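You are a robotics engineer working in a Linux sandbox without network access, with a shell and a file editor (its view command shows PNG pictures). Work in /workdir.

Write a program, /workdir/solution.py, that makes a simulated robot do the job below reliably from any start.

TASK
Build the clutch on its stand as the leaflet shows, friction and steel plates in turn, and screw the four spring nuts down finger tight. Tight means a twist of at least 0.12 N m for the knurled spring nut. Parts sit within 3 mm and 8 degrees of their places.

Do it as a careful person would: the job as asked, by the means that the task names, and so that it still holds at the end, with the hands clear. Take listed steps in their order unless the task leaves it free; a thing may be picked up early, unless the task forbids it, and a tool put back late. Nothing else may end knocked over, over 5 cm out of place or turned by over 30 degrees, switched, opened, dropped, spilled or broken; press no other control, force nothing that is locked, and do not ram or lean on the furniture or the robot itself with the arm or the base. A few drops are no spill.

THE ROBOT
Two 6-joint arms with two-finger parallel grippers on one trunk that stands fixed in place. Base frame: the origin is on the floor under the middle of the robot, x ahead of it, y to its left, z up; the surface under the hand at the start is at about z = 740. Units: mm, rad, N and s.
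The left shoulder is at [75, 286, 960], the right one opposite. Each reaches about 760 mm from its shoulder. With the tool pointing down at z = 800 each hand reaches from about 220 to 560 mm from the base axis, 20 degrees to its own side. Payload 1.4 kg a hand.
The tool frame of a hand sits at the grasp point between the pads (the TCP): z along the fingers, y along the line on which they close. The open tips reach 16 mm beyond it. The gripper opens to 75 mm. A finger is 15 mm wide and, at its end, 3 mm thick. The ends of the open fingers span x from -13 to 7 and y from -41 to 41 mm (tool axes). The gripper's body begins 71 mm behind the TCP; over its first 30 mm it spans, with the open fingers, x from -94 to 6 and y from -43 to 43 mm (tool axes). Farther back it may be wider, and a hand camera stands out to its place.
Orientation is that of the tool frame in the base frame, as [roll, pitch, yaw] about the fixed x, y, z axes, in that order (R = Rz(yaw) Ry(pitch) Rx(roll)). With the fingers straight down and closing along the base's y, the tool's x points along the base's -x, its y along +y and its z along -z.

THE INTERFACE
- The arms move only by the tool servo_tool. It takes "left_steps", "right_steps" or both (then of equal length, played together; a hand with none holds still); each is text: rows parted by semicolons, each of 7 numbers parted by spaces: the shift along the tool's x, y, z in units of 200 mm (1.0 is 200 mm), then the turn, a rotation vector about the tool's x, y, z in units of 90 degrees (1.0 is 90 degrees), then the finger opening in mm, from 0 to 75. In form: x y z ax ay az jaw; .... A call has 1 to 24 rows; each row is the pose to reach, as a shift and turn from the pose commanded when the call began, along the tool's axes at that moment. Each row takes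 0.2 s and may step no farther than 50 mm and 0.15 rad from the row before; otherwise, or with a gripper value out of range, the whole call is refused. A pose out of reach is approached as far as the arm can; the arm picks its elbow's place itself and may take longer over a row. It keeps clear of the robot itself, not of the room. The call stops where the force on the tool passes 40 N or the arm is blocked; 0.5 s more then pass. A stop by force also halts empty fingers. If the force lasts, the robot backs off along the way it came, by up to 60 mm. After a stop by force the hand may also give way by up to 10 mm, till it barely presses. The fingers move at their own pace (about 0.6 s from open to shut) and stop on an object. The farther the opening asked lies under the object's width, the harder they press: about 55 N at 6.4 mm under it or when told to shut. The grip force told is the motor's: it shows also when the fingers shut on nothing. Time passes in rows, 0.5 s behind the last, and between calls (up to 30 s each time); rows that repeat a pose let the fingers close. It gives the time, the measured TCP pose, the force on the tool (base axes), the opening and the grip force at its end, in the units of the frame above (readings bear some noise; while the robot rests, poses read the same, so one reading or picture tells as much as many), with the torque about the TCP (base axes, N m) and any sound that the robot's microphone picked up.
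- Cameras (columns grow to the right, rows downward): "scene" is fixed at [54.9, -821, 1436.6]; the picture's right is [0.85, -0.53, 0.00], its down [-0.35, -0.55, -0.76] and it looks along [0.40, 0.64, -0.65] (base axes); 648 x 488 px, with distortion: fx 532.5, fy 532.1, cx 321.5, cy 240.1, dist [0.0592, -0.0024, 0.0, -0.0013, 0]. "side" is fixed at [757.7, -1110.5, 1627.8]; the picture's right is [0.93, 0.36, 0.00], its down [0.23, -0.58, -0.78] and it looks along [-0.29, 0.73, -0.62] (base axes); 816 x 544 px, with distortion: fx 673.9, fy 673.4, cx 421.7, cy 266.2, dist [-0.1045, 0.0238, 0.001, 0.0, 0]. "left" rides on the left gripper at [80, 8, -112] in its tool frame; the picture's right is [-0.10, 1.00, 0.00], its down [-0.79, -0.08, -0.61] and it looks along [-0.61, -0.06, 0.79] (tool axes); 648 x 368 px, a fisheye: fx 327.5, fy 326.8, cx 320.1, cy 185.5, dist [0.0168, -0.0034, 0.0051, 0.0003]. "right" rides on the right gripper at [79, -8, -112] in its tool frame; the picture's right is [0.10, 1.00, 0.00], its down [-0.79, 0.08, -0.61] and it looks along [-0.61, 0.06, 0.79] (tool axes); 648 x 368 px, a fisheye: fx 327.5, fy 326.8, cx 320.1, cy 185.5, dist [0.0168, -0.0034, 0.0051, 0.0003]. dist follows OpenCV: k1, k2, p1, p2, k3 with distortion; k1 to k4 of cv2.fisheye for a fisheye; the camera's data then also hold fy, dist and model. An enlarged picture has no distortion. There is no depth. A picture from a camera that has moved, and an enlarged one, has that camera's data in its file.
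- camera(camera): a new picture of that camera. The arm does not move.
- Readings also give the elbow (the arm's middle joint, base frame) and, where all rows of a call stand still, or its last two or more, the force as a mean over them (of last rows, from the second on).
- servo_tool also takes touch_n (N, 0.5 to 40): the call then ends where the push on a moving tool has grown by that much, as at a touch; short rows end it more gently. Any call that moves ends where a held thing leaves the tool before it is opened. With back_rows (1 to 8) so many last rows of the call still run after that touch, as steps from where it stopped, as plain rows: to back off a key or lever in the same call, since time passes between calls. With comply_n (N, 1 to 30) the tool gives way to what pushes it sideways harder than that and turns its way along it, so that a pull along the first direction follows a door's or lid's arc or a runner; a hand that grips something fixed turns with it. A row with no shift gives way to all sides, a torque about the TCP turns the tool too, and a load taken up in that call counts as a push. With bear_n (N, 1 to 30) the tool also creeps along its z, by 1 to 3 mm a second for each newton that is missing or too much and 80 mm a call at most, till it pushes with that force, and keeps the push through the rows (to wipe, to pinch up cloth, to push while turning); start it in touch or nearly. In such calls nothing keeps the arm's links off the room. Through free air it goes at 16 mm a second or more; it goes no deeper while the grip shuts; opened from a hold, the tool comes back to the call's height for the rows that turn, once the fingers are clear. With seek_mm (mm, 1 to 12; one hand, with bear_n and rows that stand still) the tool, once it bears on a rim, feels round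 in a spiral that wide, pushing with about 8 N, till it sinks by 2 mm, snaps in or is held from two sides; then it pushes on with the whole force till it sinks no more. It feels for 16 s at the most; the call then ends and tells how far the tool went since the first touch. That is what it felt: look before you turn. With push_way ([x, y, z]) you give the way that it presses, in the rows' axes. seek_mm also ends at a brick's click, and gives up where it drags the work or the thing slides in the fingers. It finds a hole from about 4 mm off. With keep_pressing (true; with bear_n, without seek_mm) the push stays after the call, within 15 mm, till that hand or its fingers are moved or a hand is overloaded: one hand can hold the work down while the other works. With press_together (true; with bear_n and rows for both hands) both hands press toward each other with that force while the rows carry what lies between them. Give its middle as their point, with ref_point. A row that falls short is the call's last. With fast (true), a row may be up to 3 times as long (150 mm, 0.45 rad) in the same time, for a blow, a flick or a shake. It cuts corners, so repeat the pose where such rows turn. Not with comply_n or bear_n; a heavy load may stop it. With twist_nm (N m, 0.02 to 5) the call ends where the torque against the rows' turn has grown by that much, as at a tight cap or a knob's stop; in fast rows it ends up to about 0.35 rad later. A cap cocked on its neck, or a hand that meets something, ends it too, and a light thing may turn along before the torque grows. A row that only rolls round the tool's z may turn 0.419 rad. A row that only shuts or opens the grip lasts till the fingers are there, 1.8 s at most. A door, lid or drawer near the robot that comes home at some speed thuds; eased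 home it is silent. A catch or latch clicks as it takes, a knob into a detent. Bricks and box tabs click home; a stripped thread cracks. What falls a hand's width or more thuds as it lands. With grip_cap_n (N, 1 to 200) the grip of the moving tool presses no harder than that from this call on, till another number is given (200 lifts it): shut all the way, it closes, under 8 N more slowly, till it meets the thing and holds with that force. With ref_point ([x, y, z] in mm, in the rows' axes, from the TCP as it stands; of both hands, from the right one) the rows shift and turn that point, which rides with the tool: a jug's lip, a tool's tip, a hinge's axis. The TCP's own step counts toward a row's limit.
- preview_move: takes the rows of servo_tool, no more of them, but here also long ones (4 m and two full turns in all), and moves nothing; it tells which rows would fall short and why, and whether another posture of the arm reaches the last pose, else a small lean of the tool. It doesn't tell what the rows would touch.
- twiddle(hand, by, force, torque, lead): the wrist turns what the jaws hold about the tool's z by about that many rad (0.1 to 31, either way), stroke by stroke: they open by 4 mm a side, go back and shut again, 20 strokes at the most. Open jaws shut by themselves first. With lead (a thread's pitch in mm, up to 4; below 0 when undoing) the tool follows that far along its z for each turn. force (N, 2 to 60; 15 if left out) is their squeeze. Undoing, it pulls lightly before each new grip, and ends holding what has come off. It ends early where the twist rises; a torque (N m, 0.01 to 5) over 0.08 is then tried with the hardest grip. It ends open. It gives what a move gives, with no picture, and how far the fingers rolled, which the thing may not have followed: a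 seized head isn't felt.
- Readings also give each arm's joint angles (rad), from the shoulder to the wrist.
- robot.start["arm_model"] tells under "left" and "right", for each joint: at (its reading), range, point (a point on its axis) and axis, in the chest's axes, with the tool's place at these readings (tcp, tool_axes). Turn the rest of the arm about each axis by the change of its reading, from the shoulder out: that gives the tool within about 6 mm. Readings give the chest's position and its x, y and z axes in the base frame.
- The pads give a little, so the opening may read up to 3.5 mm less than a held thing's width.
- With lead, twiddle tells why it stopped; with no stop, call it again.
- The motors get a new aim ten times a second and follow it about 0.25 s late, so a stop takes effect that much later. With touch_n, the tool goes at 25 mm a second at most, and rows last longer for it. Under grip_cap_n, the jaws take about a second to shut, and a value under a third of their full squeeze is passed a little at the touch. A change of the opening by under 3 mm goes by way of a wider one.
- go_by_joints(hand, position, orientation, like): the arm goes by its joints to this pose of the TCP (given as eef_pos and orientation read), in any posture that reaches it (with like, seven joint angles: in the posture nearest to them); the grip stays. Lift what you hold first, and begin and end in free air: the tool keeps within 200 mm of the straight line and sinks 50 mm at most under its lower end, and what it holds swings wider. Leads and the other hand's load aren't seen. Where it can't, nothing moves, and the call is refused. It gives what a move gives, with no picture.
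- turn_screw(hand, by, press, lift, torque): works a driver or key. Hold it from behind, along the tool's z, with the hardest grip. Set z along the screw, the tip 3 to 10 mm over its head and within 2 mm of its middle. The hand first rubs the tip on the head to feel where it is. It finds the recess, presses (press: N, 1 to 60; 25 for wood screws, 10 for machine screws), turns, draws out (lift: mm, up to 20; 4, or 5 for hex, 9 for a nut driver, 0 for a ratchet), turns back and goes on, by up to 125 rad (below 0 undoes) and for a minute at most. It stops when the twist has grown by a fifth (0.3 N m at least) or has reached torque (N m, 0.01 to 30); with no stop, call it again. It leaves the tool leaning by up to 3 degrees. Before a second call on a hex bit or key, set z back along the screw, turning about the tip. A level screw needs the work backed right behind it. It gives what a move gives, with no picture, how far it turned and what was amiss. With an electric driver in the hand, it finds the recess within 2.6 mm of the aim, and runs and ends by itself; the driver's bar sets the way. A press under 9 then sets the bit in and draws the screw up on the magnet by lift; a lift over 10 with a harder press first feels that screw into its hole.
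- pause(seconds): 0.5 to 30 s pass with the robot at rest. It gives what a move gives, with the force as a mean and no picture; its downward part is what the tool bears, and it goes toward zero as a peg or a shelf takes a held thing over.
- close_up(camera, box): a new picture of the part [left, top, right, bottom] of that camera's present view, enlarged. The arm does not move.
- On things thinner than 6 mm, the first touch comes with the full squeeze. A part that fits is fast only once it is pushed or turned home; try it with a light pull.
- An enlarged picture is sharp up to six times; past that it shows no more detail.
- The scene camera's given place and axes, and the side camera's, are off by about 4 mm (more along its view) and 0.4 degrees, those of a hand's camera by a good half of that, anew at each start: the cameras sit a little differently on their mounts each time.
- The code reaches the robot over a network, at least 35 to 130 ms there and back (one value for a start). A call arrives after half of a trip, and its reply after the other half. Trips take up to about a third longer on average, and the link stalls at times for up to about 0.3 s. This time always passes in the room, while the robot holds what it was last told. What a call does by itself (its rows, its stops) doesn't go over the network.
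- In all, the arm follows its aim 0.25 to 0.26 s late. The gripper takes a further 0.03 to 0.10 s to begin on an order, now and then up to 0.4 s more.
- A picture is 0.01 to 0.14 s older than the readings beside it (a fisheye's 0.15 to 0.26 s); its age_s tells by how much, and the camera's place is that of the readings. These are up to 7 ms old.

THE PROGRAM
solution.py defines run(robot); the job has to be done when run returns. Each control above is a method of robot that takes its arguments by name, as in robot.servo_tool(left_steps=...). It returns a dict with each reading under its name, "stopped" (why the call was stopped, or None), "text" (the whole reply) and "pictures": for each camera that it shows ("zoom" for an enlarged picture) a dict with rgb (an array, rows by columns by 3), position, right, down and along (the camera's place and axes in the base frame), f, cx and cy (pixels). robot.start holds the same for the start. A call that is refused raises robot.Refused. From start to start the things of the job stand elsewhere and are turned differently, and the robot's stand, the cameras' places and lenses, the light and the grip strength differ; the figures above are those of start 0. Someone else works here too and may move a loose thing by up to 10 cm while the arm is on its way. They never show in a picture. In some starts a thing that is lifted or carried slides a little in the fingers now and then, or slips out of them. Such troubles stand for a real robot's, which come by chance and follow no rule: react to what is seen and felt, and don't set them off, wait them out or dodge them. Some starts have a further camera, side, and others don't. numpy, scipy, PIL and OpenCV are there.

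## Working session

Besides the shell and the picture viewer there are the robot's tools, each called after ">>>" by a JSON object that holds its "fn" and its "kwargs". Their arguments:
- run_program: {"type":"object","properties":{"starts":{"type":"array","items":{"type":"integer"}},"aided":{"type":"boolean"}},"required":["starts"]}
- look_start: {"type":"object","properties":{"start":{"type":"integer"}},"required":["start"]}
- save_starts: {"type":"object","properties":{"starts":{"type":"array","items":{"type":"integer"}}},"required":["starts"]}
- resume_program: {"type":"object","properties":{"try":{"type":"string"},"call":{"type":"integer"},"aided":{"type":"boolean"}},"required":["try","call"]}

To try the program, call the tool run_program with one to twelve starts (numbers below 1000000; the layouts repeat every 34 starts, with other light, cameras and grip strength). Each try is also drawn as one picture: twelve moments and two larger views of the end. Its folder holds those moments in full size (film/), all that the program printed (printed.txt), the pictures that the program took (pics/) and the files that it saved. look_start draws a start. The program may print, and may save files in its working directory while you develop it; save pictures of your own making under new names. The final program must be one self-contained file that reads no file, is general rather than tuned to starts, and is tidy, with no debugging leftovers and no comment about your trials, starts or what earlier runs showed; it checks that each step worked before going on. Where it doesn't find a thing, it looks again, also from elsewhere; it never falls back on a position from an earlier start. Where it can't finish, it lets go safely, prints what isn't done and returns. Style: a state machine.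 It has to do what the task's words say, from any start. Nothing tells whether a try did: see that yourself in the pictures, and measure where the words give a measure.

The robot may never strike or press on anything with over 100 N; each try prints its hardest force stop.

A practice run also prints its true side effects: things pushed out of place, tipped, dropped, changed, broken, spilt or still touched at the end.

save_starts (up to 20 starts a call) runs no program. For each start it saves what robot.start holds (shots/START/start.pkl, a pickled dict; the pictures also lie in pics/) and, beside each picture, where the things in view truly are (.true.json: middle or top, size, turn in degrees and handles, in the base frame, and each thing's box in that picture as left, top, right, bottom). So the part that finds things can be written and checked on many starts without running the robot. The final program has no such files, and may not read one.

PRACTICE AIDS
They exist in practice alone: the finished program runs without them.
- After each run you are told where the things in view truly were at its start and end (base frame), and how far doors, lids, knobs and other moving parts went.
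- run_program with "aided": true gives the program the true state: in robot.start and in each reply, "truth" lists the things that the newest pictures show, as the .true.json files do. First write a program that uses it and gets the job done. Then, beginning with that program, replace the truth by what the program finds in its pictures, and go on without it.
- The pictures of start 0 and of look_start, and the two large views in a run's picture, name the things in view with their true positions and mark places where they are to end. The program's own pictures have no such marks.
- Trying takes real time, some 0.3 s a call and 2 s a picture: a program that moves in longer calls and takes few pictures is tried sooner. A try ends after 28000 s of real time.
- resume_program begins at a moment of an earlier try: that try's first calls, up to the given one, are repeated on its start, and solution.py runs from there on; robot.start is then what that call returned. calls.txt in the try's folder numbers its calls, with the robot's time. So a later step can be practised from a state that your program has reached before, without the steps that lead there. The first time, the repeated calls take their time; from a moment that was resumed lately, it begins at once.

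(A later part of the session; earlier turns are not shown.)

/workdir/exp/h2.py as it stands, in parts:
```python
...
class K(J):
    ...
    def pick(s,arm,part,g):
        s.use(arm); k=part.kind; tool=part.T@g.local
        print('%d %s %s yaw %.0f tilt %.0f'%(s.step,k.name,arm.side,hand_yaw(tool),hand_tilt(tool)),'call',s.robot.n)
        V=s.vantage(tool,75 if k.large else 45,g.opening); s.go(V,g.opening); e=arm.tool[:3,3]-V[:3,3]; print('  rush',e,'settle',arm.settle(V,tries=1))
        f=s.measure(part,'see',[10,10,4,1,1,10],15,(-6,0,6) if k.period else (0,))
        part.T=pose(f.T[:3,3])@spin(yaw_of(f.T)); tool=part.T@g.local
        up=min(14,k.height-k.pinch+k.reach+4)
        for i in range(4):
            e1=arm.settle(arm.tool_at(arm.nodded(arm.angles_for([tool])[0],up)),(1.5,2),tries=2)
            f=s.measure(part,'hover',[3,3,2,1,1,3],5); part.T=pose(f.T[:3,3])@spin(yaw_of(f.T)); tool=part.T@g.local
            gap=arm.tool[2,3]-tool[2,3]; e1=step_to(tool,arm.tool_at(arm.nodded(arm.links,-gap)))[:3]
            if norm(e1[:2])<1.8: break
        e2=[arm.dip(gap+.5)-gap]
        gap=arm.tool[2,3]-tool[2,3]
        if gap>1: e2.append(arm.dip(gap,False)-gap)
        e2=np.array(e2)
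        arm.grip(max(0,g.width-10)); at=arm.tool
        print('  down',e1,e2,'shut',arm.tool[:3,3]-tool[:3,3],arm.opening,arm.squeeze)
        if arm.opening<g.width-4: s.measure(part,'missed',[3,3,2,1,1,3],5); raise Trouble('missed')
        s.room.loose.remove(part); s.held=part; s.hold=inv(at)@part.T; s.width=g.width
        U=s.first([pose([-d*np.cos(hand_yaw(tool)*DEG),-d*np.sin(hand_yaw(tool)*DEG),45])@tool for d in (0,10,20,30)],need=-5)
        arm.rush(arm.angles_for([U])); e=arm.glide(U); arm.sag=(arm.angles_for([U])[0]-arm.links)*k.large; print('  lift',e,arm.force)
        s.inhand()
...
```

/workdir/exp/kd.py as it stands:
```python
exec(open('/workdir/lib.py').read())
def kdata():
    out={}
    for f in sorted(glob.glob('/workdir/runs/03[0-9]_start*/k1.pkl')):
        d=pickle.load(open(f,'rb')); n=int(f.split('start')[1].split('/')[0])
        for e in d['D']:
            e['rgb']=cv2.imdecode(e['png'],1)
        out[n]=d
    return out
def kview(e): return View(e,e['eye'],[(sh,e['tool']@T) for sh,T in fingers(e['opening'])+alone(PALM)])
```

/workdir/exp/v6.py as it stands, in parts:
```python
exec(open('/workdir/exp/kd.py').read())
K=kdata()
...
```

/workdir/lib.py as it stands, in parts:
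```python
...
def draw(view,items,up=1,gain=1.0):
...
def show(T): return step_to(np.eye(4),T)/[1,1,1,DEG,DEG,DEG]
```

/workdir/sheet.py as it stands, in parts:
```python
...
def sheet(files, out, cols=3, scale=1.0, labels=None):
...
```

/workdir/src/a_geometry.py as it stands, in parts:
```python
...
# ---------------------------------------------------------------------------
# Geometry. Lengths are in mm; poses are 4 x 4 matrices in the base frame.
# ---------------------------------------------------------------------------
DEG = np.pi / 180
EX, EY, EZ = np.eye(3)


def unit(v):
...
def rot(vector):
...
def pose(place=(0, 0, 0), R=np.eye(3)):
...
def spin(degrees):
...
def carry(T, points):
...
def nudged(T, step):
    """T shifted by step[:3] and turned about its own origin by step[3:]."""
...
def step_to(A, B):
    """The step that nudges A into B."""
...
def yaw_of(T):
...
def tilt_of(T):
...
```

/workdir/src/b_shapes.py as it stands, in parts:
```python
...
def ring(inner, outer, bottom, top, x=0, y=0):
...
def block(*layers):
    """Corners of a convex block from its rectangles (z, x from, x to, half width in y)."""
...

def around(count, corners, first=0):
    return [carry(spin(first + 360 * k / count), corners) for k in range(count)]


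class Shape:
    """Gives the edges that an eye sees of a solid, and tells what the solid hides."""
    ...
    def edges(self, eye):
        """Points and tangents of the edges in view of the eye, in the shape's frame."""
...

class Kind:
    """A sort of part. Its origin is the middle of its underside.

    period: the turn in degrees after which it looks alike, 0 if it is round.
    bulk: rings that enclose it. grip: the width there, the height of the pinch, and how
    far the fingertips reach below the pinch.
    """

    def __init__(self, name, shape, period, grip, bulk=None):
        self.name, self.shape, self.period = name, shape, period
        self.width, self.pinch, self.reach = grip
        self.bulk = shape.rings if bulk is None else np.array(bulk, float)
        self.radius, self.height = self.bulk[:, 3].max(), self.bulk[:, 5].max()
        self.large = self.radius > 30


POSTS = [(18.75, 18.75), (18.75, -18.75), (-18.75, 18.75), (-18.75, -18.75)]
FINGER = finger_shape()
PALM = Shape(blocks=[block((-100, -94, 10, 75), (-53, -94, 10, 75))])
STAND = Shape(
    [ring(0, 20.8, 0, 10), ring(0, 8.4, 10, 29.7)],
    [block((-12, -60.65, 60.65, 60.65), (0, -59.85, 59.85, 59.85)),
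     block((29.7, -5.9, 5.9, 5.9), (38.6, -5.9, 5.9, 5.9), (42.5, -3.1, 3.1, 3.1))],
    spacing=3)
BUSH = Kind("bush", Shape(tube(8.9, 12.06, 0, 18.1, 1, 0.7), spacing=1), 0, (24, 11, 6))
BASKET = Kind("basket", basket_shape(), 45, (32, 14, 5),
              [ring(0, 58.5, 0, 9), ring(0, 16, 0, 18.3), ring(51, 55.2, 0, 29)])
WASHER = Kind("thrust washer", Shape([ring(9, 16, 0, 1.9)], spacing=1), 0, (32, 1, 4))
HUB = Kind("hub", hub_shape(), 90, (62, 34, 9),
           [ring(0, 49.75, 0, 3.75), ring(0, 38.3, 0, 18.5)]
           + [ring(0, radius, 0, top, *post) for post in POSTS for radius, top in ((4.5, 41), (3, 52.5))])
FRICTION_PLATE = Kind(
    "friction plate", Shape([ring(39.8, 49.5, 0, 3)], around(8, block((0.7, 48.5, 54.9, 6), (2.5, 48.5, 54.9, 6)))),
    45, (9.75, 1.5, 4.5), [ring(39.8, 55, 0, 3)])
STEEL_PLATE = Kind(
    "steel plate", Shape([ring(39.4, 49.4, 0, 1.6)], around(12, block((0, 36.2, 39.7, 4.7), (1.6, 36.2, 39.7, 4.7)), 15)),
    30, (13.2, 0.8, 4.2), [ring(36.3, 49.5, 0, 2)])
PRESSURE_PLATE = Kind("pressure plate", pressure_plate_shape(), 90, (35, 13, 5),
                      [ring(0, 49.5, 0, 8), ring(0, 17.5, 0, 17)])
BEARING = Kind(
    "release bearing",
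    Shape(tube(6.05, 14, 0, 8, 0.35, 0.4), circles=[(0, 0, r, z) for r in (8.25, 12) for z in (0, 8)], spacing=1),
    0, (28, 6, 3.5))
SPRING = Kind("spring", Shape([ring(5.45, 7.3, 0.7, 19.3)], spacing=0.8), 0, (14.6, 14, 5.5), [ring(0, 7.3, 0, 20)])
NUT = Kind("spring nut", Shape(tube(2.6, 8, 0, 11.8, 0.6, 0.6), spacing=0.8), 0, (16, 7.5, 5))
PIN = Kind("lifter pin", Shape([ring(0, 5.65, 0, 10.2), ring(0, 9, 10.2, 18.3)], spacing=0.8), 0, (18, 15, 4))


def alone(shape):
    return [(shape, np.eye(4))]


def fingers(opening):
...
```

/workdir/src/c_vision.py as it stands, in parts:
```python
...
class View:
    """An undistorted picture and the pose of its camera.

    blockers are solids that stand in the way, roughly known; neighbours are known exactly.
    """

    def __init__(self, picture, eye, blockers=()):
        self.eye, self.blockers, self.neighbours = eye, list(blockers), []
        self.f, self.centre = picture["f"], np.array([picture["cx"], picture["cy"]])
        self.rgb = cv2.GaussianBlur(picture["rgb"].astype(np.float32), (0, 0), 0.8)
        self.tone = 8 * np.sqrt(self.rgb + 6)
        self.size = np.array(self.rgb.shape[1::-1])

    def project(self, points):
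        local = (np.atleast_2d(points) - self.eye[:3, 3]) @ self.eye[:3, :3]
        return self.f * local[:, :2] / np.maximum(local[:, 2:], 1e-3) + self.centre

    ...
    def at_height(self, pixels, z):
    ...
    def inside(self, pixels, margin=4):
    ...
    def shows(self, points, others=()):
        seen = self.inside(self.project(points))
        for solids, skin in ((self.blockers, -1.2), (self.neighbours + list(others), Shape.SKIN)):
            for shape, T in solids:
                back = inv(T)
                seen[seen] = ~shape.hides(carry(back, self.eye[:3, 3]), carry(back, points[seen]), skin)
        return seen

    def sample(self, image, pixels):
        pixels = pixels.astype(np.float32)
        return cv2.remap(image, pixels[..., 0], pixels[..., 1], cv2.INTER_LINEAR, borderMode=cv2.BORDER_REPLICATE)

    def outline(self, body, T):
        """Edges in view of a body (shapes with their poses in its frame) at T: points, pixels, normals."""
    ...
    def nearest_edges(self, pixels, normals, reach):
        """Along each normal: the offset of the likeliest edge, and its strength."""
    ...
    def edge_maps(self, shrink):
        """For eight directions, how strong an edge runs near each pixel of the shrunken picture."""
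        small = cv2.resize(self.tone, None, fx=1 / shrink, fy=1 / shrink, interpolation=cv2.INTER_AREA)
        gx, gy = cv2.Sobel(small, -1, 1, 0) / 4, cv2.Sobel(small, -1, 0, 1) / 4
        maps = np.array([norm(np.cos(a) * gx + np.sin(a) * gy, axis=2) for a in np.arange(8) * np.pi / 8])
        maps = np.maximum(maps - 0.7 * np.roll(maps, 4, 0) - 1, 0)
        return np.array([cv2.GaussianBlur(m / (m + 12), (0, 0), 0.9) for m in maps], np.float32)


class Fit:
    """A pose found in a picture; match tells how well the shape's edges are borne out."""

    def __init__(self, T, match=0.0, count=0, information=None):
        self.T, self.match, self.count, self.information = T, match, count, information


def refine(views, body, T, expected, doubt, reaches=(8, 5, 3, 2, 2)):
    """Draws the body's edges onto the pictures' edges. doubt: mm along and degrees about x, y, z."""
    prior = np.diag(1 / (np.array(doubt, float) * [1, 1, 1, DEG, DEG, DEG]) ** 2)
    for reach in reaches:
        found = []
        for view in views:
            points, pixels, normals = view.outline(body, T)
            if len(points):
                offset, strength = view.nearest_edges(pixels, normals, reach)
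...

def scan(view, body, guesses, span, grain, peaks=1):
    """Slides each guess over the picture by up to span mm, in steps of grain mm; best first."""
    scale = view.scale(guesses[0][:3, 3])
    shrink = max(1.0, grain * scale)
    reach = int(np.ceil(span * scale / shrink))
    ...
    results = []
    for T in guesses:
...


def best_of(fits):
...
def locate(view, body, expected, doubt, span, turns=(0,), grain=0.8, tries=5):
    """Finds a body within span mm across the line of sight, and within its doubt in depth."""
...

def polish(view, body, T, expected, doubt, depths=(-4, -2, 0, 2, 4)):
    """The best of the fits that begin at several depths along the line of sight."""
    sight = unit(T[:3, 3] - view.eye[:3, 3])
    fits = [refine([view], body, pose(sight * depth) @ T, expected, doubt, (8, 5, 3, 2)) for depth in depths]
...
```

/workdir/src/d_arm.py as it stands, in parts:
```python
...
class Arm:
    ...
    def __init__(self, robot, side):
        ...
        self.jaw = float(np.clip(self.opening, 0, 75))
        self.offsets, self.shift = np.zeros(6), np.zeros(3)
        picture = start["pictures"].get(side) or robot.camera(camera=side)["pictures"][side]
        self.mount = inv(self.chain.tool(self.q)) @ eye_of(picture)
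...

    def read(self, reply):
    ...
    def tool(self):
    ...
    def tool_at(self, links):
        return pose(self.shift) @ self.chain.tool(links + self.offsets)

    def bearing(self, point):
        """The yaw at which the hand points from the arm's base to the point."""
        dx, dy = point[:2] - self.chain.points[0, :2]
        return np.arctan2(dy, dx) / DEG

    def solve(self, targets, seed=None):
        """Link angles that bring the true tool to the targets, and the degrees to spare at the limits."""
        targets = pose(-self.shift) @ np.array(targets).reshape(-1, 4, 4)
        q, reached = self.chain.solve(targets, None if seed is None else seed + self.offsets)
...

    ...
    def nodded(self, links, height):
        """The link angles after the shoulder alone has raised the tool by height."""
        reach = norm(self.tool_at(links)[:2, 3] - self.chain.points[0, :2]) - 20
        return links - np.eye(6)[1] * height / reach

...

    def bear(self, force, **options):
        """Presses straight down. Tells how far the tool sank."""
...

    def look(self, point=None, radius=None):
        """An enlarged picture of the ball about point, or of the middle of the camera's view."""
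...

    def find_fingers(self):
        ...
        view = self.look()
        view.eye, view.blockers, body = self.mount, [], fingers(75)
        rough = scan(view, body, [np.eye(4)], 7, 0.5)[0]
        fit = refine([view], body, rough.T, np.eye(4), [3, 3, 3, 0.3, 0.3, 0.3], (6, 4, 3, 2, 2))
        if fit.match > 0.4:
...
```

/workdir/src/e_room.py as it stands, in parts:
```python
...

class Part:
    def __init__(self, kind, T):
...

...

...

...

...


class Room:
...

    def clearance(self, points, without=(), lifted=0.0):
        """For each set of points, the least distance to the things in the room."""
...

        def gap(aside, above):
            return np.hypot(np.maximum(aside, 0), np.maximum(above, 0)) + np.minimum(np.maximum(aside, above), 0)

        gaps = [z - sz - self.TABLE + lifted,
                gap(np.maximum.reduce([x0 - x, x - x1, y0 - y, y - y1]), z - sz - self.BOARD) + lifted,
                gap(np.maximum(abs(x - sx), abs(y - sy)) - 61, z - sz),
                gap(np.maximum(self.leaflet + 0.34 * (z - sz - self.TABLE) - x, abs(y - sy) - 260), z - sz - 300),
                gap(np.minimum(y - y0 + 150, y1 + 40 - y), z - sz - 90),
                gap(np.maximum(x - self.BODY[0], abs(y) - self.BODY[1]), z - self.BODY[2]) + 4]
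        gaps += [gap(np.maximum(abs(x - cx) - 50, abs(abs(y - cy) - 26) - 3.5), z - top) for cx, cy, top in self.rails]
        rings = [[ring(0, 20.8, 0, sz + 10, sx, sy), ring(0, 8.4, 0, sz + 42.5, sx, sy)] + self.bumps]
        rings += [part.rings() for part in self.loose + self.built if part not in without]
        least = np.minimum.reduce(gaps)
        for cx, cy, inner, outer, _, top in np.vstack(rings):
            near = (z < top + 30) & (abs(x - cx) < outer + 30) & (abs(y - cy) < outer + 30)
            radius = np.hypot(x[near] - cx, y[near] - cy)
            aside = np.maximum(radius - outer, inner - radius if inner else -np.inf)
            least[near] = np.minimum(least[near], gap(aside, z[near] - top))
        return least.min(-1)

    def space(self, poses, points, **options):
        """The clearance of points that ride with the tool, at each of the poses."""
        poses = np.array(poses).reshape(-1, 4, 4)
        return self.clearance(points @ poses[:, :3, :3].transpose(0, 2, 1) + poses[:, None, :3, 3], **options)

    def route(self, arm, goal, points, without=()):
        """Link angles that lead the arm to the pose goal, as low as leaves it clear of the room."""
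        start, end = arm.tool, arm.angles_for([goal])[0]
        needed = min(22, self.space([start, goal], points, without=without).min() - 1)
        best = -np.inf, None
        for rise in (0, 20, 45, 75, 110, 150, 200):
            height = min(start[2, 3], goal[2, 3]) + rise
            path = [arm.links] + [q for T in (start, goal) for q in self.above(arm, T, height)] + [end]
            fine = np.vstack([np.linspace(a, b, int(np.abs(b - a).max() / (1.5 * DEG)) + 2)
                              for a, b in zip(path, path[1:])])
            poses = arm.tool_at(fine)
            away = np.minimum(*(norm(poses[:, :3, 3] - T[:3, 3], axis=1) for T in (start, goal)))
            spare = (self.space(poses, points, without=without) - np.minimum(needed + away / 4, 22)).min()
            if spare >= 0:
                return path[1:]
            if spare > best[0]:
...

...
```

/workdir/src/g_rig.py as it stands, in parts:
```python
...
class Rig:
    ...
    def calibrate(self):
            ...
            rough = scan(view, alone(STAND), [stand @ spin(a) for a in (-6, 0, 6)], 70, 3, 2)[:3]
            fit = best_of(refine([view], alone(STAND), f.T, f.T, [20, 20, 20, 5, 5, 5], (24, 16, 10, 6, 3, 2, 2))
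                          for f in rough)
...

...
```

View /workdir/v/s.png

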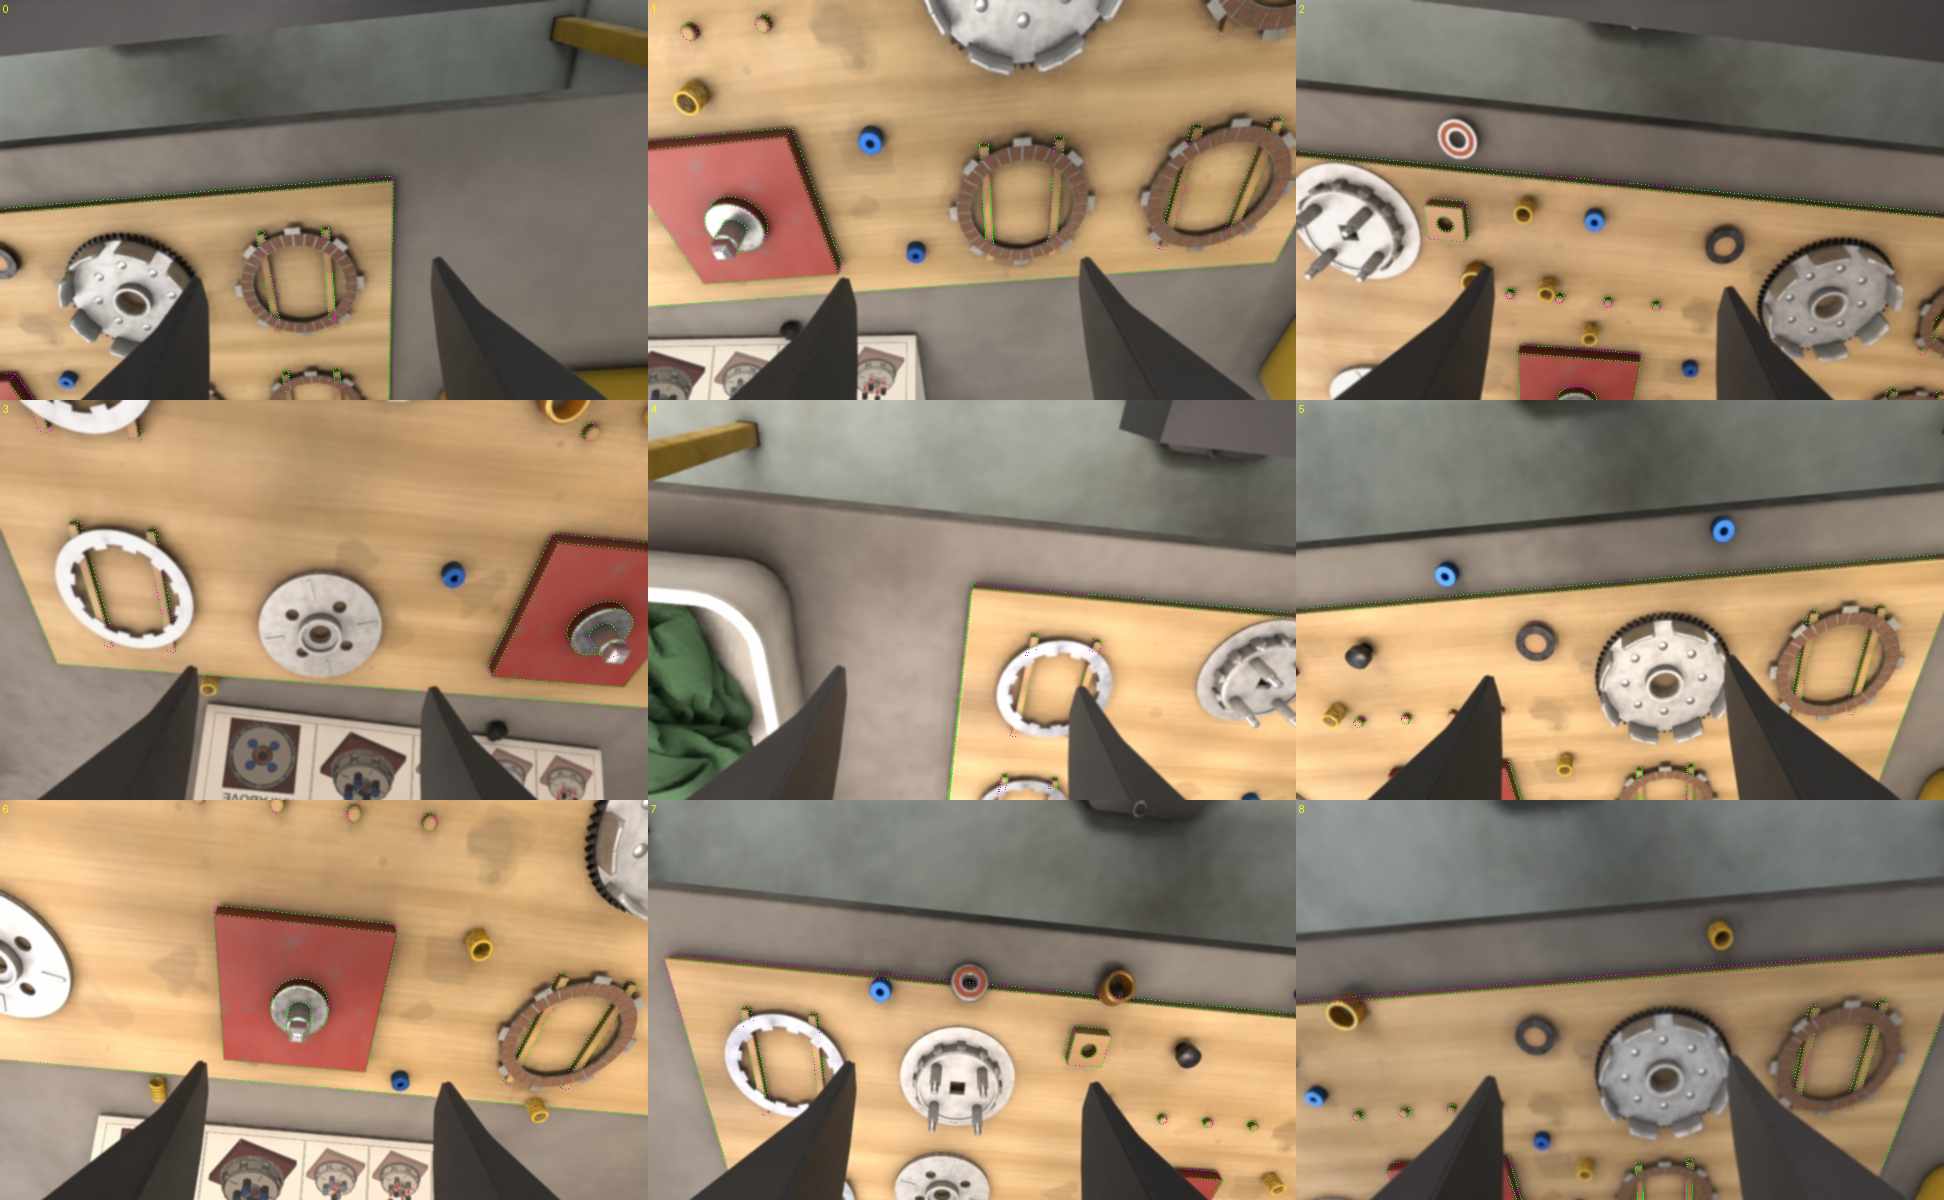

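```bash
cd /workdir; cp -r src src_v1; python3 - <<'E'
import re
p='src/a_geometry.py'; s=open(p).read()
s=s.replace("# Geometry. Lengths are in mm; poses are 4 x 4 matrices in the base frame.",
"# Geometry. Lengths are in mm and poses are 4 x 4 matrices. The work is done in\n# the stand's frame: its origin is on the shaft's axis, at the top of the red base.")
s=s.replace("EX, EY, EZ = np.eye(3)\n","EX, EY, EZ = np.eye(3)\nORIGIN = np.eye(4)\n")
open(p,'w').write(s)
p='src/b_shapes.py'; s=open(p).read()
s=s.replace('''def around(count''','''def cuboid(x, y, half_x, half_y, bottom, top):
    return block(*[(z, x - half_x, x + half_x, half_y) for z in (bottom, top)]) + y * EY


def around(count''')
a=s.index('class Kind:'); b=s.index('POSTS = [')
s=s[:a]+'''class Kind:
    """A sort of part. Its origin is the middle of its underside.

    period: the turn in degrees after which it looks alike, 0 if it is round.
    grip: its width between the pads, the height of the pinch, and how far the fingertips
    reach below the pinch. bulk: rings that enclose it.
    """

    def __init__(self, name, shape, period, grip, bulk=None):
        self.name, self.shape, self.period = name, shape, period
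        self.width, self.pinch, self.reach = grip
        self.bulk = shape.rings * (1, 1, 0, 1, 1, 1) if bulk is None else np.array(bulk, float)
        self.radius, self.height = self.bulk[:, 3].max(), self.bulk[:, 5].max()
        self.large = self.radius > 30
        a = np.arange(16) * np.pi / 8
        self.skin = np.vstack([np.c_[x + r * np.cos(a), y + r * np.sin(a), z + 0 * a]
                               for x, y, _, r, *ends in self.bulk[:3] for z in ends])


'''+s[b:]
s=s.replace('''BUSH = Kind("bush"''','''
# The stand's board, with the rails, pegs and block that are made to hold the parts.
BOARD_TOP, TABLE_TOP, RAIL_TOP = -16, -26, -9.5
BOARD = -65.5, 0, 161, 440, TABLE_TOP, BOARD_TOP
BLOCK = -188, -112.5, 14.5, 14.5, BOARD_TOP, -3
RAILS = [(x, y + side, 51, 3.2, BOARD_TOP, RAIL_TOP) for side in (-26, 26)
         for x, y in ((14.5, 215), (14.5, 360), (-142.5, 360), (14.5, -360), (-142.5, -360))]
PEGS = [ring(0, 4, BOARD_TOP, RAIL_TOP, -120, y) for y in (-66.5, -22, 22, 66.5)]
PEDESTAL = ring(0, 12, BOARD_TOP, -9, -187.5, 112.5)
TRAY = Shape(PEGS, [cuboid(*box) for box in [BOARD, BLOCK] + RAILS], [(*BLOCK[:2], 6, BLOCK[5])], spacing=3)

BUSH = Kind("bush"''')
s=s.replace("    return [(shape, np.eye(4))]","    return [(shape, ORIGIN)]")
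s=s.replace('''(18, 15, 4))

''','''(18, 15, 4))
PLATES = FRICTION_PLATE, STEEL_PLATE

''')
open(p,'w').write(s)

p='src/c_vision.py'; s=open(p).read()
s=s.replace('''        self.size = np.array(self.rgb.shape[1::-1])
''','''        self.size = np.array(self.rgb.shape[1::-1])
        self.maps = {}
''')
s=s.replace('''    def sample(self''','''    def silhouette(self, points):
        """The mask of the convex hull of the points."""
        mask = np.zeros(self.size[::-1], np.uint8)
        return cv2.fillConvexPoly(mask, cv2.convexHull(self.project(points).clip(-9999, 9999).astype(np.int32)), 1) > 0

    def sample(self''')
s=s.replace('''        small = cv2.resize(self.tone, None, fx=1 / shrink, fy=1 / shrink, interpolation=cv2.INTER_AREA)
        gx, gy = cv2.Sobel(small, -1, 1, 0) / 4, cv2.Sobel(small, -1, 0, 1) / 4
        maps = np.array([norm(np.cos(a) * gx + np.sin(a) * gy, axis=2) for a in np.arange(8) * np.pi / 8])
        maps = np.maximum(maps - 0.7 * np.roll(maps, 4, 0) - 1, 0)
        return np.array([cv2.GaussianBlur(m / (m + 12), (0, 0), 0.9) for m in maps], np.float32)
''','''        if shrink not in self.maps:
            small = cv2.resize(self.tone, None, fx=1 / shrink, fy=1 / shrink, interpolation=cv2.INTER_AREA)
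            gx, gy = cv2.Sobel(small, -1, 1, 0) / 4, cv2.Sobel(small, -1, 0, 1) / 4
            maps = np.array([norm(np.cos(a) * gx + np.sin(a) * gy, axis=2) for a in np.arange(8) * np.pi / 8])
            maps = np.maximum(maps - 0.7 * np.roll(maps, 4, 0) - 1, 0)
            self.maps[shrink] = np.array([cv2.GaussianBlur(m / (m + 12), (0, 0), 0.9) for m in maps], np.float32)
        return self.maps[shrink]
''')
s=s.replace("shrink = max(1.0, grain * scale)","shrink = max(1.0, round(2 * grain * scale) / 2)")
a=s.index('def refine('); b=s.index('def scan(')
s=s[:a]+'''def refine(view, body, T, expected, doubt, reaches):
    """Draws the body's edges onto the picture's edges. doubt: mm along and degrees about x, y, z."""
    prior = np.diag(1 / (np.array(doubt, float) * [1, 1, 1, DEG, DEG, DEG]) ** 2)
    for reach in reaches:
        points, pixels, normals = view.outline(body, T)
        if len(points) < 12:
            return Fit(T)
        offset, strength = view.nearest_edges(pixels, normals, reach)
        local, goal = carry(inv(T), points), pixels + offset[:, None] * normals
        for width in np.maximum(0.7, reach * np.array([0.7, 0.5, 0.4, 0.3])):
            points = carry(T, local)
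            pixels = view.project(points)
            depth = (points - view.eye[:3, 3]) @ view.eye[:3, 2]
            pull = np.c_[view.f * normals, -(normals * (pixels - view.centre)).sum(1)] @ view.eye[:3, :3].T
            pull /= depth[:, None]
            error, J = ((pixels - goal) * normals).sum(1), np.c_[pull, np.cross(points - T[:3, 3], pull)]
            weight = strength / (1 + (error / width) ** 2) ** 2 * min(1, 150 / len(error)) / width ** 2
            slope = J.T @ (weight * error) + prior @ step_to(expected, T)
            T = nudged(T, -np.linalg.solve(J.T @ (J * weight[:, None]) + prior, slope))
    return Fit(T, float(np.mean(strength * np.exp(-0.5 * error ** 2))), len(error))


'''+s[b:]
s=s.replace('''    def __init__(self, T, match=0.0, count=0, information=None):
        self.T, self.match, self.count, self.information = T, match, count, information''','''    def __init__(self, T, match=0.0, count=0):
        self.T, self.match, self.count = T, match, count''')
s=s[:s.index('\n\ndef polish')].replace('refine([view],','refine(view,')
open(p,'w').write(s)

p='src/d_arm.py'; s=open(p).read()
s=s.replace("        self.offsets, self.shift = np.zeros(6), np.zeros(3)\n","        self.offsets = np.zeros(6)\n        self.calibrated = self.frame = pose((-480, 0, -766))\n")
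s=s.replace("return pose(self.shift) @ self.chain.tool(links + self.offsets)","return self.frame @ self.chain.tool(links + self.offsets)")
s=s.replace('''    def bearing(self, point):
        """The yaw at which the hand points from the arm's base to the point."""
        dx, dy = point[:2] - self.chain.points[0, :2]
''','''    def span(self, point):
        """The level vector from the arm's base to the point."""
        return (point - carry(self.frame, self.chain.points[0])) * (1, 1, 0)

    def bearing(self, point):
        dx, dy, _ = self.span(point)
''')
s=s.replace("targets = pose(-self.shift) @ np.array","targets = inv(self.frame) @ np.array")
s=s.replace("reach = norm(self.tool_at(links)[:2, 3] - self.chain.points[0, :2]) - 20","reach = norm(self.span(self.tool_at(links)[:3, 3])) - 20")
a=s.index('    def bear(self'); b=s.index('    def look(')
s=s[:a]+s[b:]
s=s.replace("refine([view],","refine(view,").replace("[np.eye(4)], 7","[ORIGIN], 7").replace("rough.T, np.eye(4),","rough.T, ORIGIN,")
open(p,'w').write(s)
E
git mv 2>/dev/null; mv src/g_rig.py src/h_rig.py; mv src/f_plan.py src/g_plan.py
python3 - <<'E'
p='/workdir/src/e_room.py'; s=open(p).read()
s=s[:s.index('class Part:')]+'''def gap(aside, above):
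    """The distance to a solid, from how far a point is beside it and above it. Below 0 is inside."""
    return np.hypot(np.maximum(aside, 0), np.maximum(above, 0)) + np.minimum(np.maximum(aside, above), 0)


def beside(box, points):
    return np.maximum(abs(points[..., 0] - box[0]) - box[2], abs(points[..., 1] - box[1]) - box[3])


def floor_at(point):
    return BOARD_TOP if beside(BOARD, point) < 0 else TABLE_TOP


class Part:
    def __init__(self, kind, T, match=0.0):
        self.kind, self.T, self.match = kind, T, match

    @property
    def middle(self):
        return carry(self.T, EZ * self.kind.height / 2)

    @property
    def upright(self):
        return tilt_of(self.T) < 12

    @property
    def skin(self):
        return carry(self.T, self.kind.skin)

    def distance(self, points):
        x, y, z = carry(inv(self.T), points).T
        cx, cy, inner, outer, bottom, top = self.kind.bulk.T[..., None]
        radius = np.hypot(x - cx, y - cy)
        aside = np.maximum(radius - outer, np.where(inner > 0, inner - radius, -np.inf))
        return gap(aside, z - top if self.upright else np.maximum(z - top, bottom - z)).min(0)


class Room:
    """The bench and the parts: loose ones, and those built onto the stand."""

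    BASE = 0, 0, 61, 61, BOARD_TOP, 0
    SHAFT = [ring(0, 20.8, 0, 10), ring(0, 8.4, 0, 42.5)]
    TRUNK = 174, 480, 945  # the arms' controller keeps the hands out of this box, in the robot's frame
    ROOMY = 30             # more clearance than this is of no account

    def __init__(self):
        self.loose, self.built, self.bumps = [], [], []
        self.trunk = ORIGIN
        self.leaflet = None

    def behind_leaflet(self, points):
        """How far points lie behind the plane of the leaning leaflet, and how far beside it."""
        x, y, z = np.moveaxis(carry(inv(self.leaflet[0]), points), -1, 0)
        return x - 0.34 * z, abs(y) - self.leaflet[1]

    def clearance(self, points):
        """For each set of points, the least distance to the things in the room."""
        shape, points = points.shape[:-1], points.reshape(-1, 3)
        x, y, z = points.T
        tx, ty, tz = carry(inv(self.trunk), points).T
        least = np.minimum.reduce([
            z - TABLE_TOP,
            gap(np.minimum(y - BOARD[1] + BOARD[3] + 150, BOARD[1] + BOARD[3] + 45 - y), z - 90),
            gap(np.maximum(tx - self.TRUNK[0], abs(ty) - self.TRUNK[1]), tz - self.TRUNK[2]) + 4])
        if self.leaflet:
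            behind, aside = self.behind_leaflet(points)
            least = np.minimum(least, gap(np.maximum(-behind, aside), z - 300))
        low = np.flatnonzero(z < 75 + self.ROOMY)
        points, (x, y, z) = points[low], points[low].T
        gaps = [gap(beside(box, points), z - box[5]) for box in [BOARD, BLOCK, self.BASE] + RAILS]
        gaps += [gap(np.hypot(x - cx, y - cy) - outer, z - top)
                 for cx, cy, _, outer, _, top in PEGS + [PEDESTAL] + self.SHAFT + self.bumps]
        nearest = np.minimum.reduce(gaps)
        for part in self.loose + self.built:
            near = np.abs(points - part.middle).max(1) < part.kind.radius + self.ROOMY
            nearest[near] = np.minimum(nearest[near], part.distance(points[near]))
        least[low] = np.minimum(least[low], nearest)
        return least.reshape(shape).min(-1)

    def space(self, poses, points):
        """The clearance of points that ride with the tool, at each of the poses."""
        poses = np.array(poses).reshape(-1, 4, 4)
        return self.clearance(points @ poses[:, :3, :3].transpose(0, 2, 1) + poses[:, None, :3, 3])

'''+s[s.index('    def route('):].replace(', without=()','').replace(', without=without','')
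open(p,'w').write(s)
E
cat > src/f_finding.py <<'E'


# ---------------------------------------------------------------------------
# Finding things: the board, the leaflet and the loose parts in a picture.
# ---------------------------------------------------------------------------

FIXTURE = alone(STAND) + alone(TRAY)


def register(view, body, pivot, doubt, span, grain=0.8):
    """Corrects the view's camera pose by a body whose place is known. Tells the correction and the fit."""
    fit = locate(view, [(shape, pose(-pivot) @ T) for shape, T in body], pose(pivot), doubt, span, grain=grain, tries=3)
    correction = pose(pivot) @ inv(fit.T) if fit.match > 0.2 else ORIGIN
    view.eye = correction @ view.eye
    view.hand = [(shape, correction @ T) for shape, T in view.hand]
    return correction, fit


def tints(rgb):
    """The logarithms of red to green and of blue to green, and of green."""
    red, green, blue = np.moveaxis(np.log(rgb + 4), -1, 0)
    return red - green, blue - green, green


def from_above(view, xs, ys, z):
    """The picture laid out on a level grid, and where the grid is in sight."""
    points = np.stack(np.broadcast_arrays(xs[:, None], ys, z), -1)
    flat = points.reshape(-1, 3)
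    return view.sample(view.rgb, view.project(flat).reshape(len(xs), -1, 2)), view.shows(flat).reshape(len(xs), -1)


def find_leaflet(views):
    """The pose of the middle of the leaflet's foot and half its width, from where table turns to paper."""
    xs, ys, feet = np.arange(98.0, 280, 2), np.arange(-450.0, 450, 6), []
    for view in views:
        rgb, seen = from_above(view, xs, ys, TABLE_TOP)
        red, blue, level = tints(rgb)
        grey = seen & (abs(red) < 0.13) & (abs(blue) < 0.15)
        step = grey[6:] & grey[:-6] & (level[6:] - level[:-6] > 0.25)
        feet += [(xs[column.argmax() + 5], y) for column, y in zip(step.T, ys) if column.any()]
    if len(feet) < 20:
        return None
    feet = np.array(feet)
    turned = [carry(spin(-yaw), np.c_[feet, 0 * feet[:, 0]]) for yaw in range(-30, 31)]
    votes = np.array([(abs(p[:, :1] - xs) < 3.5).sum(0) for p in turned])
    k, column = np.unravel_index(votes.argmax(), votes.shape)
    x, y, _ = turned[k][abs(turned[k][:, 0] - xs[column]) < 5].T
    ends = np.percentile(y, (2, 98))
    return spin(k - 30) @ pose((np.median(x) - 2, ends.mean(), TABLE_TOP)), np.ptp(ends) / 2 + 30


def on_bench(room, point):
    behind, aside = room.behind_leaflet(point) if room.leaflet else (-1, 0)
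    return beside(BOARD, point) < 110 and point[0] > BOARD[0] - BOARD[2] - 55 and (behind < 4 or aside > 0)


def circles(view, room):
    """Places where the picture shows a circle as big as one of the large parts."""
    xs, ys, z = np.arange(-340.0, 240, 2), np.arange(-560.0, 560, 2), BOARD_TOP + 6
    rgb, seen = from_above(view, xs, ys, z)
    tone = 8 * np.sqrt(rgb + 6)
    gx, gy = cv2.Sobel(tone, -1, 0, 1) / 4, cv2.Sobel(tone, -1, 1, 0) / 4
    slope = np.sqrt((gx ** 2 + gy ** 2).sum(2))
    weight = cv2.erode(seen.astype(np.float32), None) / (slope + 1) / (slope + 12)
    dx, dy = np.mgrid[-32:33, -32:33] * 2.0
    angle, score = 2 * np.arctan2(dy, dx), 0
    for radius in (49.5, 58):
        band = np.exp(-0.5 * ((np.hypot(dx, dy) - radius) / 1.8) ** 2)
        parts = ((gx ** 2 - gy ** 2, np.cos(angle)), (2 * gx * gy, np.sin(angle)))
        score = np.maximum(score, sum(cv2.filter2D(g.sum(2) * weight, -1, band * k / band.sum()) for g, k in parts))
    rows, columns = np.nonzero((score == cv2.dilate(score, np.ones((41, 41)))) & (score > 0.2))
    places = [np.array([xs[i], ys[j], z]) for i, j in zip(rows, columns)]
    return [place for place in places if on_bench(room, place) and norm(place[:2]) > 70]


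def looks_like(view, part):
    """Whether the part's rim has the colour of its kind, and its middle is solid or open as it should be."""
    a = np.arange(0, 2 * np.pi, 0.1)
    woody = []
    for radius in (44, 24):
        points = carry(part.T, np.c_[radius * np.cos(a), radius * np.sin(a), 3 + 0 * a])
        points = points[view.shows(points)]
        if len(points) < 12:
            return False
        woody.append(np.median(tints(view.sample(view.rgb, view.project(points)[None]))[0]) > 0.1)
    return woody[0] == (part.kind is FRICTION_PLATE) and (part.kind in PLATES or not woody[1])


def large_parts(view, room):
    parts = []
    for place in circles(view, room):
        fits = []
        for kind in (BASKET, HUB, PRESSURE_PLATE) + PLATES:
            guess = Part(kind, pose((*place[:2], floor_at(place) + 5 * (kind in PLATES))))
            if looks_like(view, guess):
                turns = np.arange(0, kind.period, 5)
                fit = locate(view, alone(kind.shape), guess.T, [6, 6, 4, 1, 1, 10], 7, turns, 1.5, 3)
                fits.append(Part(kind, pose(fit.T[:3, 3]) @ spin(yaw_of(fit.T)), fit.match))
        if fits and best_of(fits).match > 0.28:
            parts.append(best_of(fits))
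    return parts


def attitudes(kind, ray_point):
    """The ways in which a small part may rest with its middle on a line of sight: pose, doubt, handicap."""
    lying = [spin(yaw) @ pose(R=rot(EY * (76 if kind is PIN else 90) * DEG))
             for yaw in range(0, 360 if kind is PIN else 180, 20)]
    ways = [(ORIGIN, 0.5, 0)]
    ways += [(T, 1, 0.02) for T in lying if kind is not WASHER]
    ways += [(pose(R=rot(EY * np.pi)), 0.5, 0.01)] * (kind is PIN)
    ways += [(spin(yaw) @ pose(R=rot(EY * 35 * DEG)), 10, 0.05) for yaw in range(0, 360, 45)]
    for turn, lean, handicap in ways:
        centred = turn @ pose(-EZ * kind.height / 2)
        skin = carry(centred, kind.skin)
        floors = [BOARD_TOP, TABLE_TOP] + [PEDESTAL[5]] * (kind is WASHER) + [0]
        for floor in floors:
            middle = ray_point(floor - skin[:, 2].min())
            outside = beside(BOARD, middle)
            fitting = {BOARD_TOP: outside < 3 and beside(Room.BASE, middle) > 0,
                       TABLE_TOP: outside > (-3 if lean > 5 else 3),
                       PEDESTAL[5]: norm(middle[:2] - PEDESTAL[:2]) < 20,
                       0: beside(Room.BASE, middle) < 0}
            if fitting[floor]:
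                yield pose(middle) @ centred, [6, 6, 1.5, lean, lean, 10], handicap


def colour_masks(view, room, large):
    """For each colour of small part: the kinds that have it, and where the picture shows it."""
    red, blue, level = tints(view.rgb)
    small = cv2.resize((level * 40).astype(np.uint8), None, fx=0.25, fy=0.25, interpolation=cv2.INTER_AREA)
    scale = view.scale(view.at_height(view.size * (0.5, 0.3), BOARD_TOP)[0])
    ground = cv2.resize(cv2.medianBlur(small, 2 * int(7 * scale) + 1), tuple(view.size)) / 40
    hand = np.any([view.silhouette(carry(T, shape.creases[:, :3])) for shape, T in view.hand[:2]], 0)
    covers = [part.skin for part in large + room.built] + [cuboid(*Room.BASE), cuboid(*BLOCK)]
    free = ~cv2.dilate(np.any([hand] + [view.silhouette(points) for points in covers], 0).astype(np.uint8),
                       None, iterations=int(2 * scale)).astype(bool)
    return [([NUT], blue - red > 0.55),
            ([SPRING, BUSH], (blue < -0.62) & (red < 0.35 - blue / 6)),
            ([BEARING], free & (red > 0.36) & (blue > -0.7) & (red + blue / 2 > 0.2)),
            ([PIN, WASHER], free & (level < ground - 0.35) & (red < 0.15) & (abs(blue) < 0.35))], scale


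def explain(view, kinds, blob):
    """The small part that best accounts for a patch of colour."""
    centre = np.argwhere(blob).mean(0)[::-1]
    guesses = []
    for kind in kinds:
        for T, doubt, handicap in attitudes(kind, lambda z: view.at_height(centre, z)[0]):
            for fit in scan(view, alone(kind.shape), [T], 7, 0.5):
                guesses.append((agreement(view, Part(kind, fit.T), blob) + fit.match - handicap,
                                kind, fit.T, T, doubt, handicap))
    guesses.sort(key=lambda guess: -guess[0])
    parts = []
    for _, kind, T, expected, doubt, handicap in guesses[:4] + [g for g in guesses[4:] if not g[5]]:
        fit = refine(view, alone(kind.shape), T, expected, doubt, (5, 3, 2))
        part = Part(kind, fit.T)
        part.match = (fit.match + agreement(view, part, blob)) / 2 - handicap
        parts.append(part)
    return best_of(parts) if parts else None


def agreement(view, part, blob):
    hull = view.silhouette(part.skin)
    return (hull & blob).sum() / (hull | blob).sum()


def small_parts(view, room, large):
    parts = []
    masks, scale = colour_masks(view, room, large)
    for kinds, mask in masks:
        discs = [cv2.getStructuringElement(cv2.MORPH_ELLIPSE, (2 * int(r * scale) + 1,) * 2) for r in (1.2, 2.5)]
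        mask = cv2.morphologyEx(mask.astype(np.uint8), cv2.MORPH_CLOSE, discs[0])
        cv2.drawContours(mask, cv2.findContours(mask, cv2.RETR_EXTERNAL, cv2.CHAIN_APPROX_SIMPLE)[0], -1, 1, -1)
        count, labels = cv2.connectedComponents(cv2.morphologyEx(mask, cv2.MORPH_OPEN, discs[1]))
        for k in range(1, count):
            blob = labels == k
            for _ in range(3):
                pixels = np.argwhere(blob)[:, ::-1]
                place = view.at_height(pixels.mean(0), BOARD_TOP)[0] if len(pixels) else None
                if place is None or not on_bench(room, place) or not 70 < len(pixels) / view.scale(place) ** 2 < 1500:
                    break
                part = explain(view, kinds, blob)
                if part is None or part.match < 0.3:
                    break
                parts.append(part)
                rest = (blob & ~view.silhouette(part.skin)).astype(np.uint8)
                blob = cv2.morphologyEx(rest, cv2.MORPH_OPEN, discs[1]) > 0
    return parts
E
python3 - <<'E'
p='/workdir/src/c_vision.py'; s=open(p).read()
s=s.replace('''    blockers are solids that stand in the way, roughly known; neighbours are known exactly.
    """

    def __init__(self, picture, eye, blockers=()):
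        self.eye, self.blockers, self.neighbours = eye, list(blockers), []
''','''    Solids may stand in the way: the hand, blockers that are roughly known, and neighbours
    that are known exactly.
    """

    def __init__(self, picture, eye, hand):
        self.eye, self.hand, self.blockers, self.neighbours = eye, hand, [], []
''').replace("((self.blockers, -1.2)","((self.hand + self.blockers, -1.2)")
open(p,'w').write(s)
p='/workdir/src/d_arm.py'; s=open(p).read()
s=s.replace("view.eye, view.blockers, body","view.eye, view.hand, body"); open(p,'w').write(s)
E
cat >> exp/kd.py <<'E'
NAMES={'bronze bush':BUSH,'clutch basket':BASKET,'thrust washer':WASHER,'clutch hub':HUB,'friction plate':FRICTION_PLATE,'steel plate':STEEL_PLATE,'pressure plate':PRESSURE_PLATE,'release bearing':BEARING,'clutch spring':SPRING,'lifter pin':PIN,'knurled spring nut':NUT}
def rview(d,e):
    B=inv(d['S']); return View(e,B@e['eye'],[(sh,B@e['tool']@T) for sh,T in fingers(e['opening'])+alone(PALM)])
def rtruth(d):
    S0=d['S'][:3,3]-d['off']; return [(NAMES[t['name']],np.array(t['centre'])-S0,t['tilt'],t['yaw']) for t in d['truth']]
E
cat > exp/v7.py <<'E'
exec(open('/workdir/exp/kd.py').read())
K=kdata(); ims=[];lab=[]
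for n in map(int,sys.argv[1:]):
    d=K[n]; room=Room(); V=[]; TR=rtruth(d); t0=time.time()
    for k,e in enumerate(d['D']):
        if e['tag']!='survey': continue
        v=rview(d,e); c=v.at_height([[324,170]],-16)[0]; C,f=register(v,FIXTURE,c,[10,10,4,1,1,1.5],25,1.5); V.append(v)
    room.leaflet=find_leaflet(V); print(n,'leaflet',show(room.leaflet[0]),room.leaflet[1],time.time()-t0)
    seen=set()
    for k,v in enumerate(V):
        L=large_parts(v,room); v.neighbours=FIXTURE; P=small_parts(v,room,L); v.neighbours=[]
        for p in L+P:
            i=np.argmin([norm(t[1][:2]-p.middle[:2]) for t in TR]); t=TR[i]; e=p.middle-t[1]
            good=t[0] is p.kind and norm(e[:2])<12
            if good: seen.add(i)
            if (not good and p.kind is not NUT) or (good and (abs(min(t[2],180-t[2] if p.kind is not PIN else 180)-tilt_of(p.T))>15 or norm(e)>6)): print('  ',k,'ok ' if good else 'BAD',p.kind.name,'%.2f'%p.match,p.middle,'tilt %.0f'%tilt_of(p.T),'|',t[0].name,e,t[2])
        im=draw(v,[(alone(p.kind.shape),p.T) for p in L+P])
        for p in L+P: cv2.putText(im,'%s %.2f'%(p.kind.name.split()[-1][:3] if not p.kind.large else p.kind.name[:3],p.match),tuple((v.project(p.middle)[0]+[-20,-18]).astype(int)),0,.45,(255,255,255))
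        ims.append(im[:450]); lab.append('%d.%d'%(n,k))
    print('  missed',[(t[0].name,t[1]) for i,t in enumerate(TR) if i not in seen],time.time()-t0)
sheet(ims[:10],'v/s.png',3,1,lab)
E
python3 exp/v7.py 2
```

```text
2 leaflet [156.19 -93.89 -26.     0.     0.    -4.  ] 226.51909576434852 1.4938814640045166
   0 ok  friction plate 0.30 [  5.11 361.59  -9.74] tilt 0 | friction plate [-7.89  1.59 -1.74] 0
   1 BAD lifter pin 0.43 [-93.82 198.49  -7.6 ] tilt 76 | basket [ 49.18 -16.51  -5.6 ] 0
   1 BAD lifter pin 0.40 [ 46.71 131.78  -5.9 ] tilt 48 | friction plate [ 33.71 -83.22   2.1 ] 0
   2 ok  lifter pin 0.39 [140.11 -16.52 -15.37] tilt 42 | lifter pin [-5.89  1.48  2.63] 76
   3 ok  friction plate 0.32 [  3.49 214.87  -7.13] tilt 0 | friction plate [-9.51 -0.13  0.87] 0
   3 BAD spring 0.52 [-142.28  -85.32   -8.89] tilt 91 | bush [-5.28  7.68 -1.89] 0
   3 ok  spring 0.51 [-140.54  -26.03   -4.12] tilt 42 | spring [-7.54  5.97  1.88] 0
   3 BAD spring 0.46 [-134.97  -95.78   -4.39] tilt 43 | bush [ 2.03 -2.78  2.61] 0
   3 ok  thrust washer 0.77 [-184.99  110.31  -14.87] tilt 0 | thrust washer [ 2.01 -1.69 -6.87] 0
   4 BAD spring 0.40 [-148.68  -91.77   -3.43] tilt 34 | bush [-11.68   1.23   3.57] 0
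   4 ok  thrust washer 0.72 [-184.79  114.5   -14.71] tilt 0 | thrust washer [ 2.21  2.5  -6.71] 0
   6 BAD spring 0.60 [-136.29  -91.09   -9.06] tilt 90 | bush [ 0.71  1.91 -2.06] 0
   6 ok  spring 0.35 [  98.36 -306.45   -8.53] tilt 90 | spring [-5.64 -0.45  7.47] 0
   7 BAD spring 0.40 [-142.19  -90.59   -5.88] tilt 0 | bush [-5.19  2.41  1.12] 0
   7 BAD lifter pin 0.38 [-252.43  -99.22  -15.61] tilt 38 | release bearing [-4.43  0.78  6.39] 0
   7 BAD lifter pin 0.69 [-51.91 107.83  -6.93] tilt 52 | spring [35.09 99.83 -0.93] 0
   8 BAD lifter pin 0.70 [ -28.54 -122.16   -7.  ] tilt 53 | pressure plate [-60.54  88.84  -0.  ] 0
  missed [('bush', array([-137.,  -93.,   -7.]))] 20.06817126274109
```

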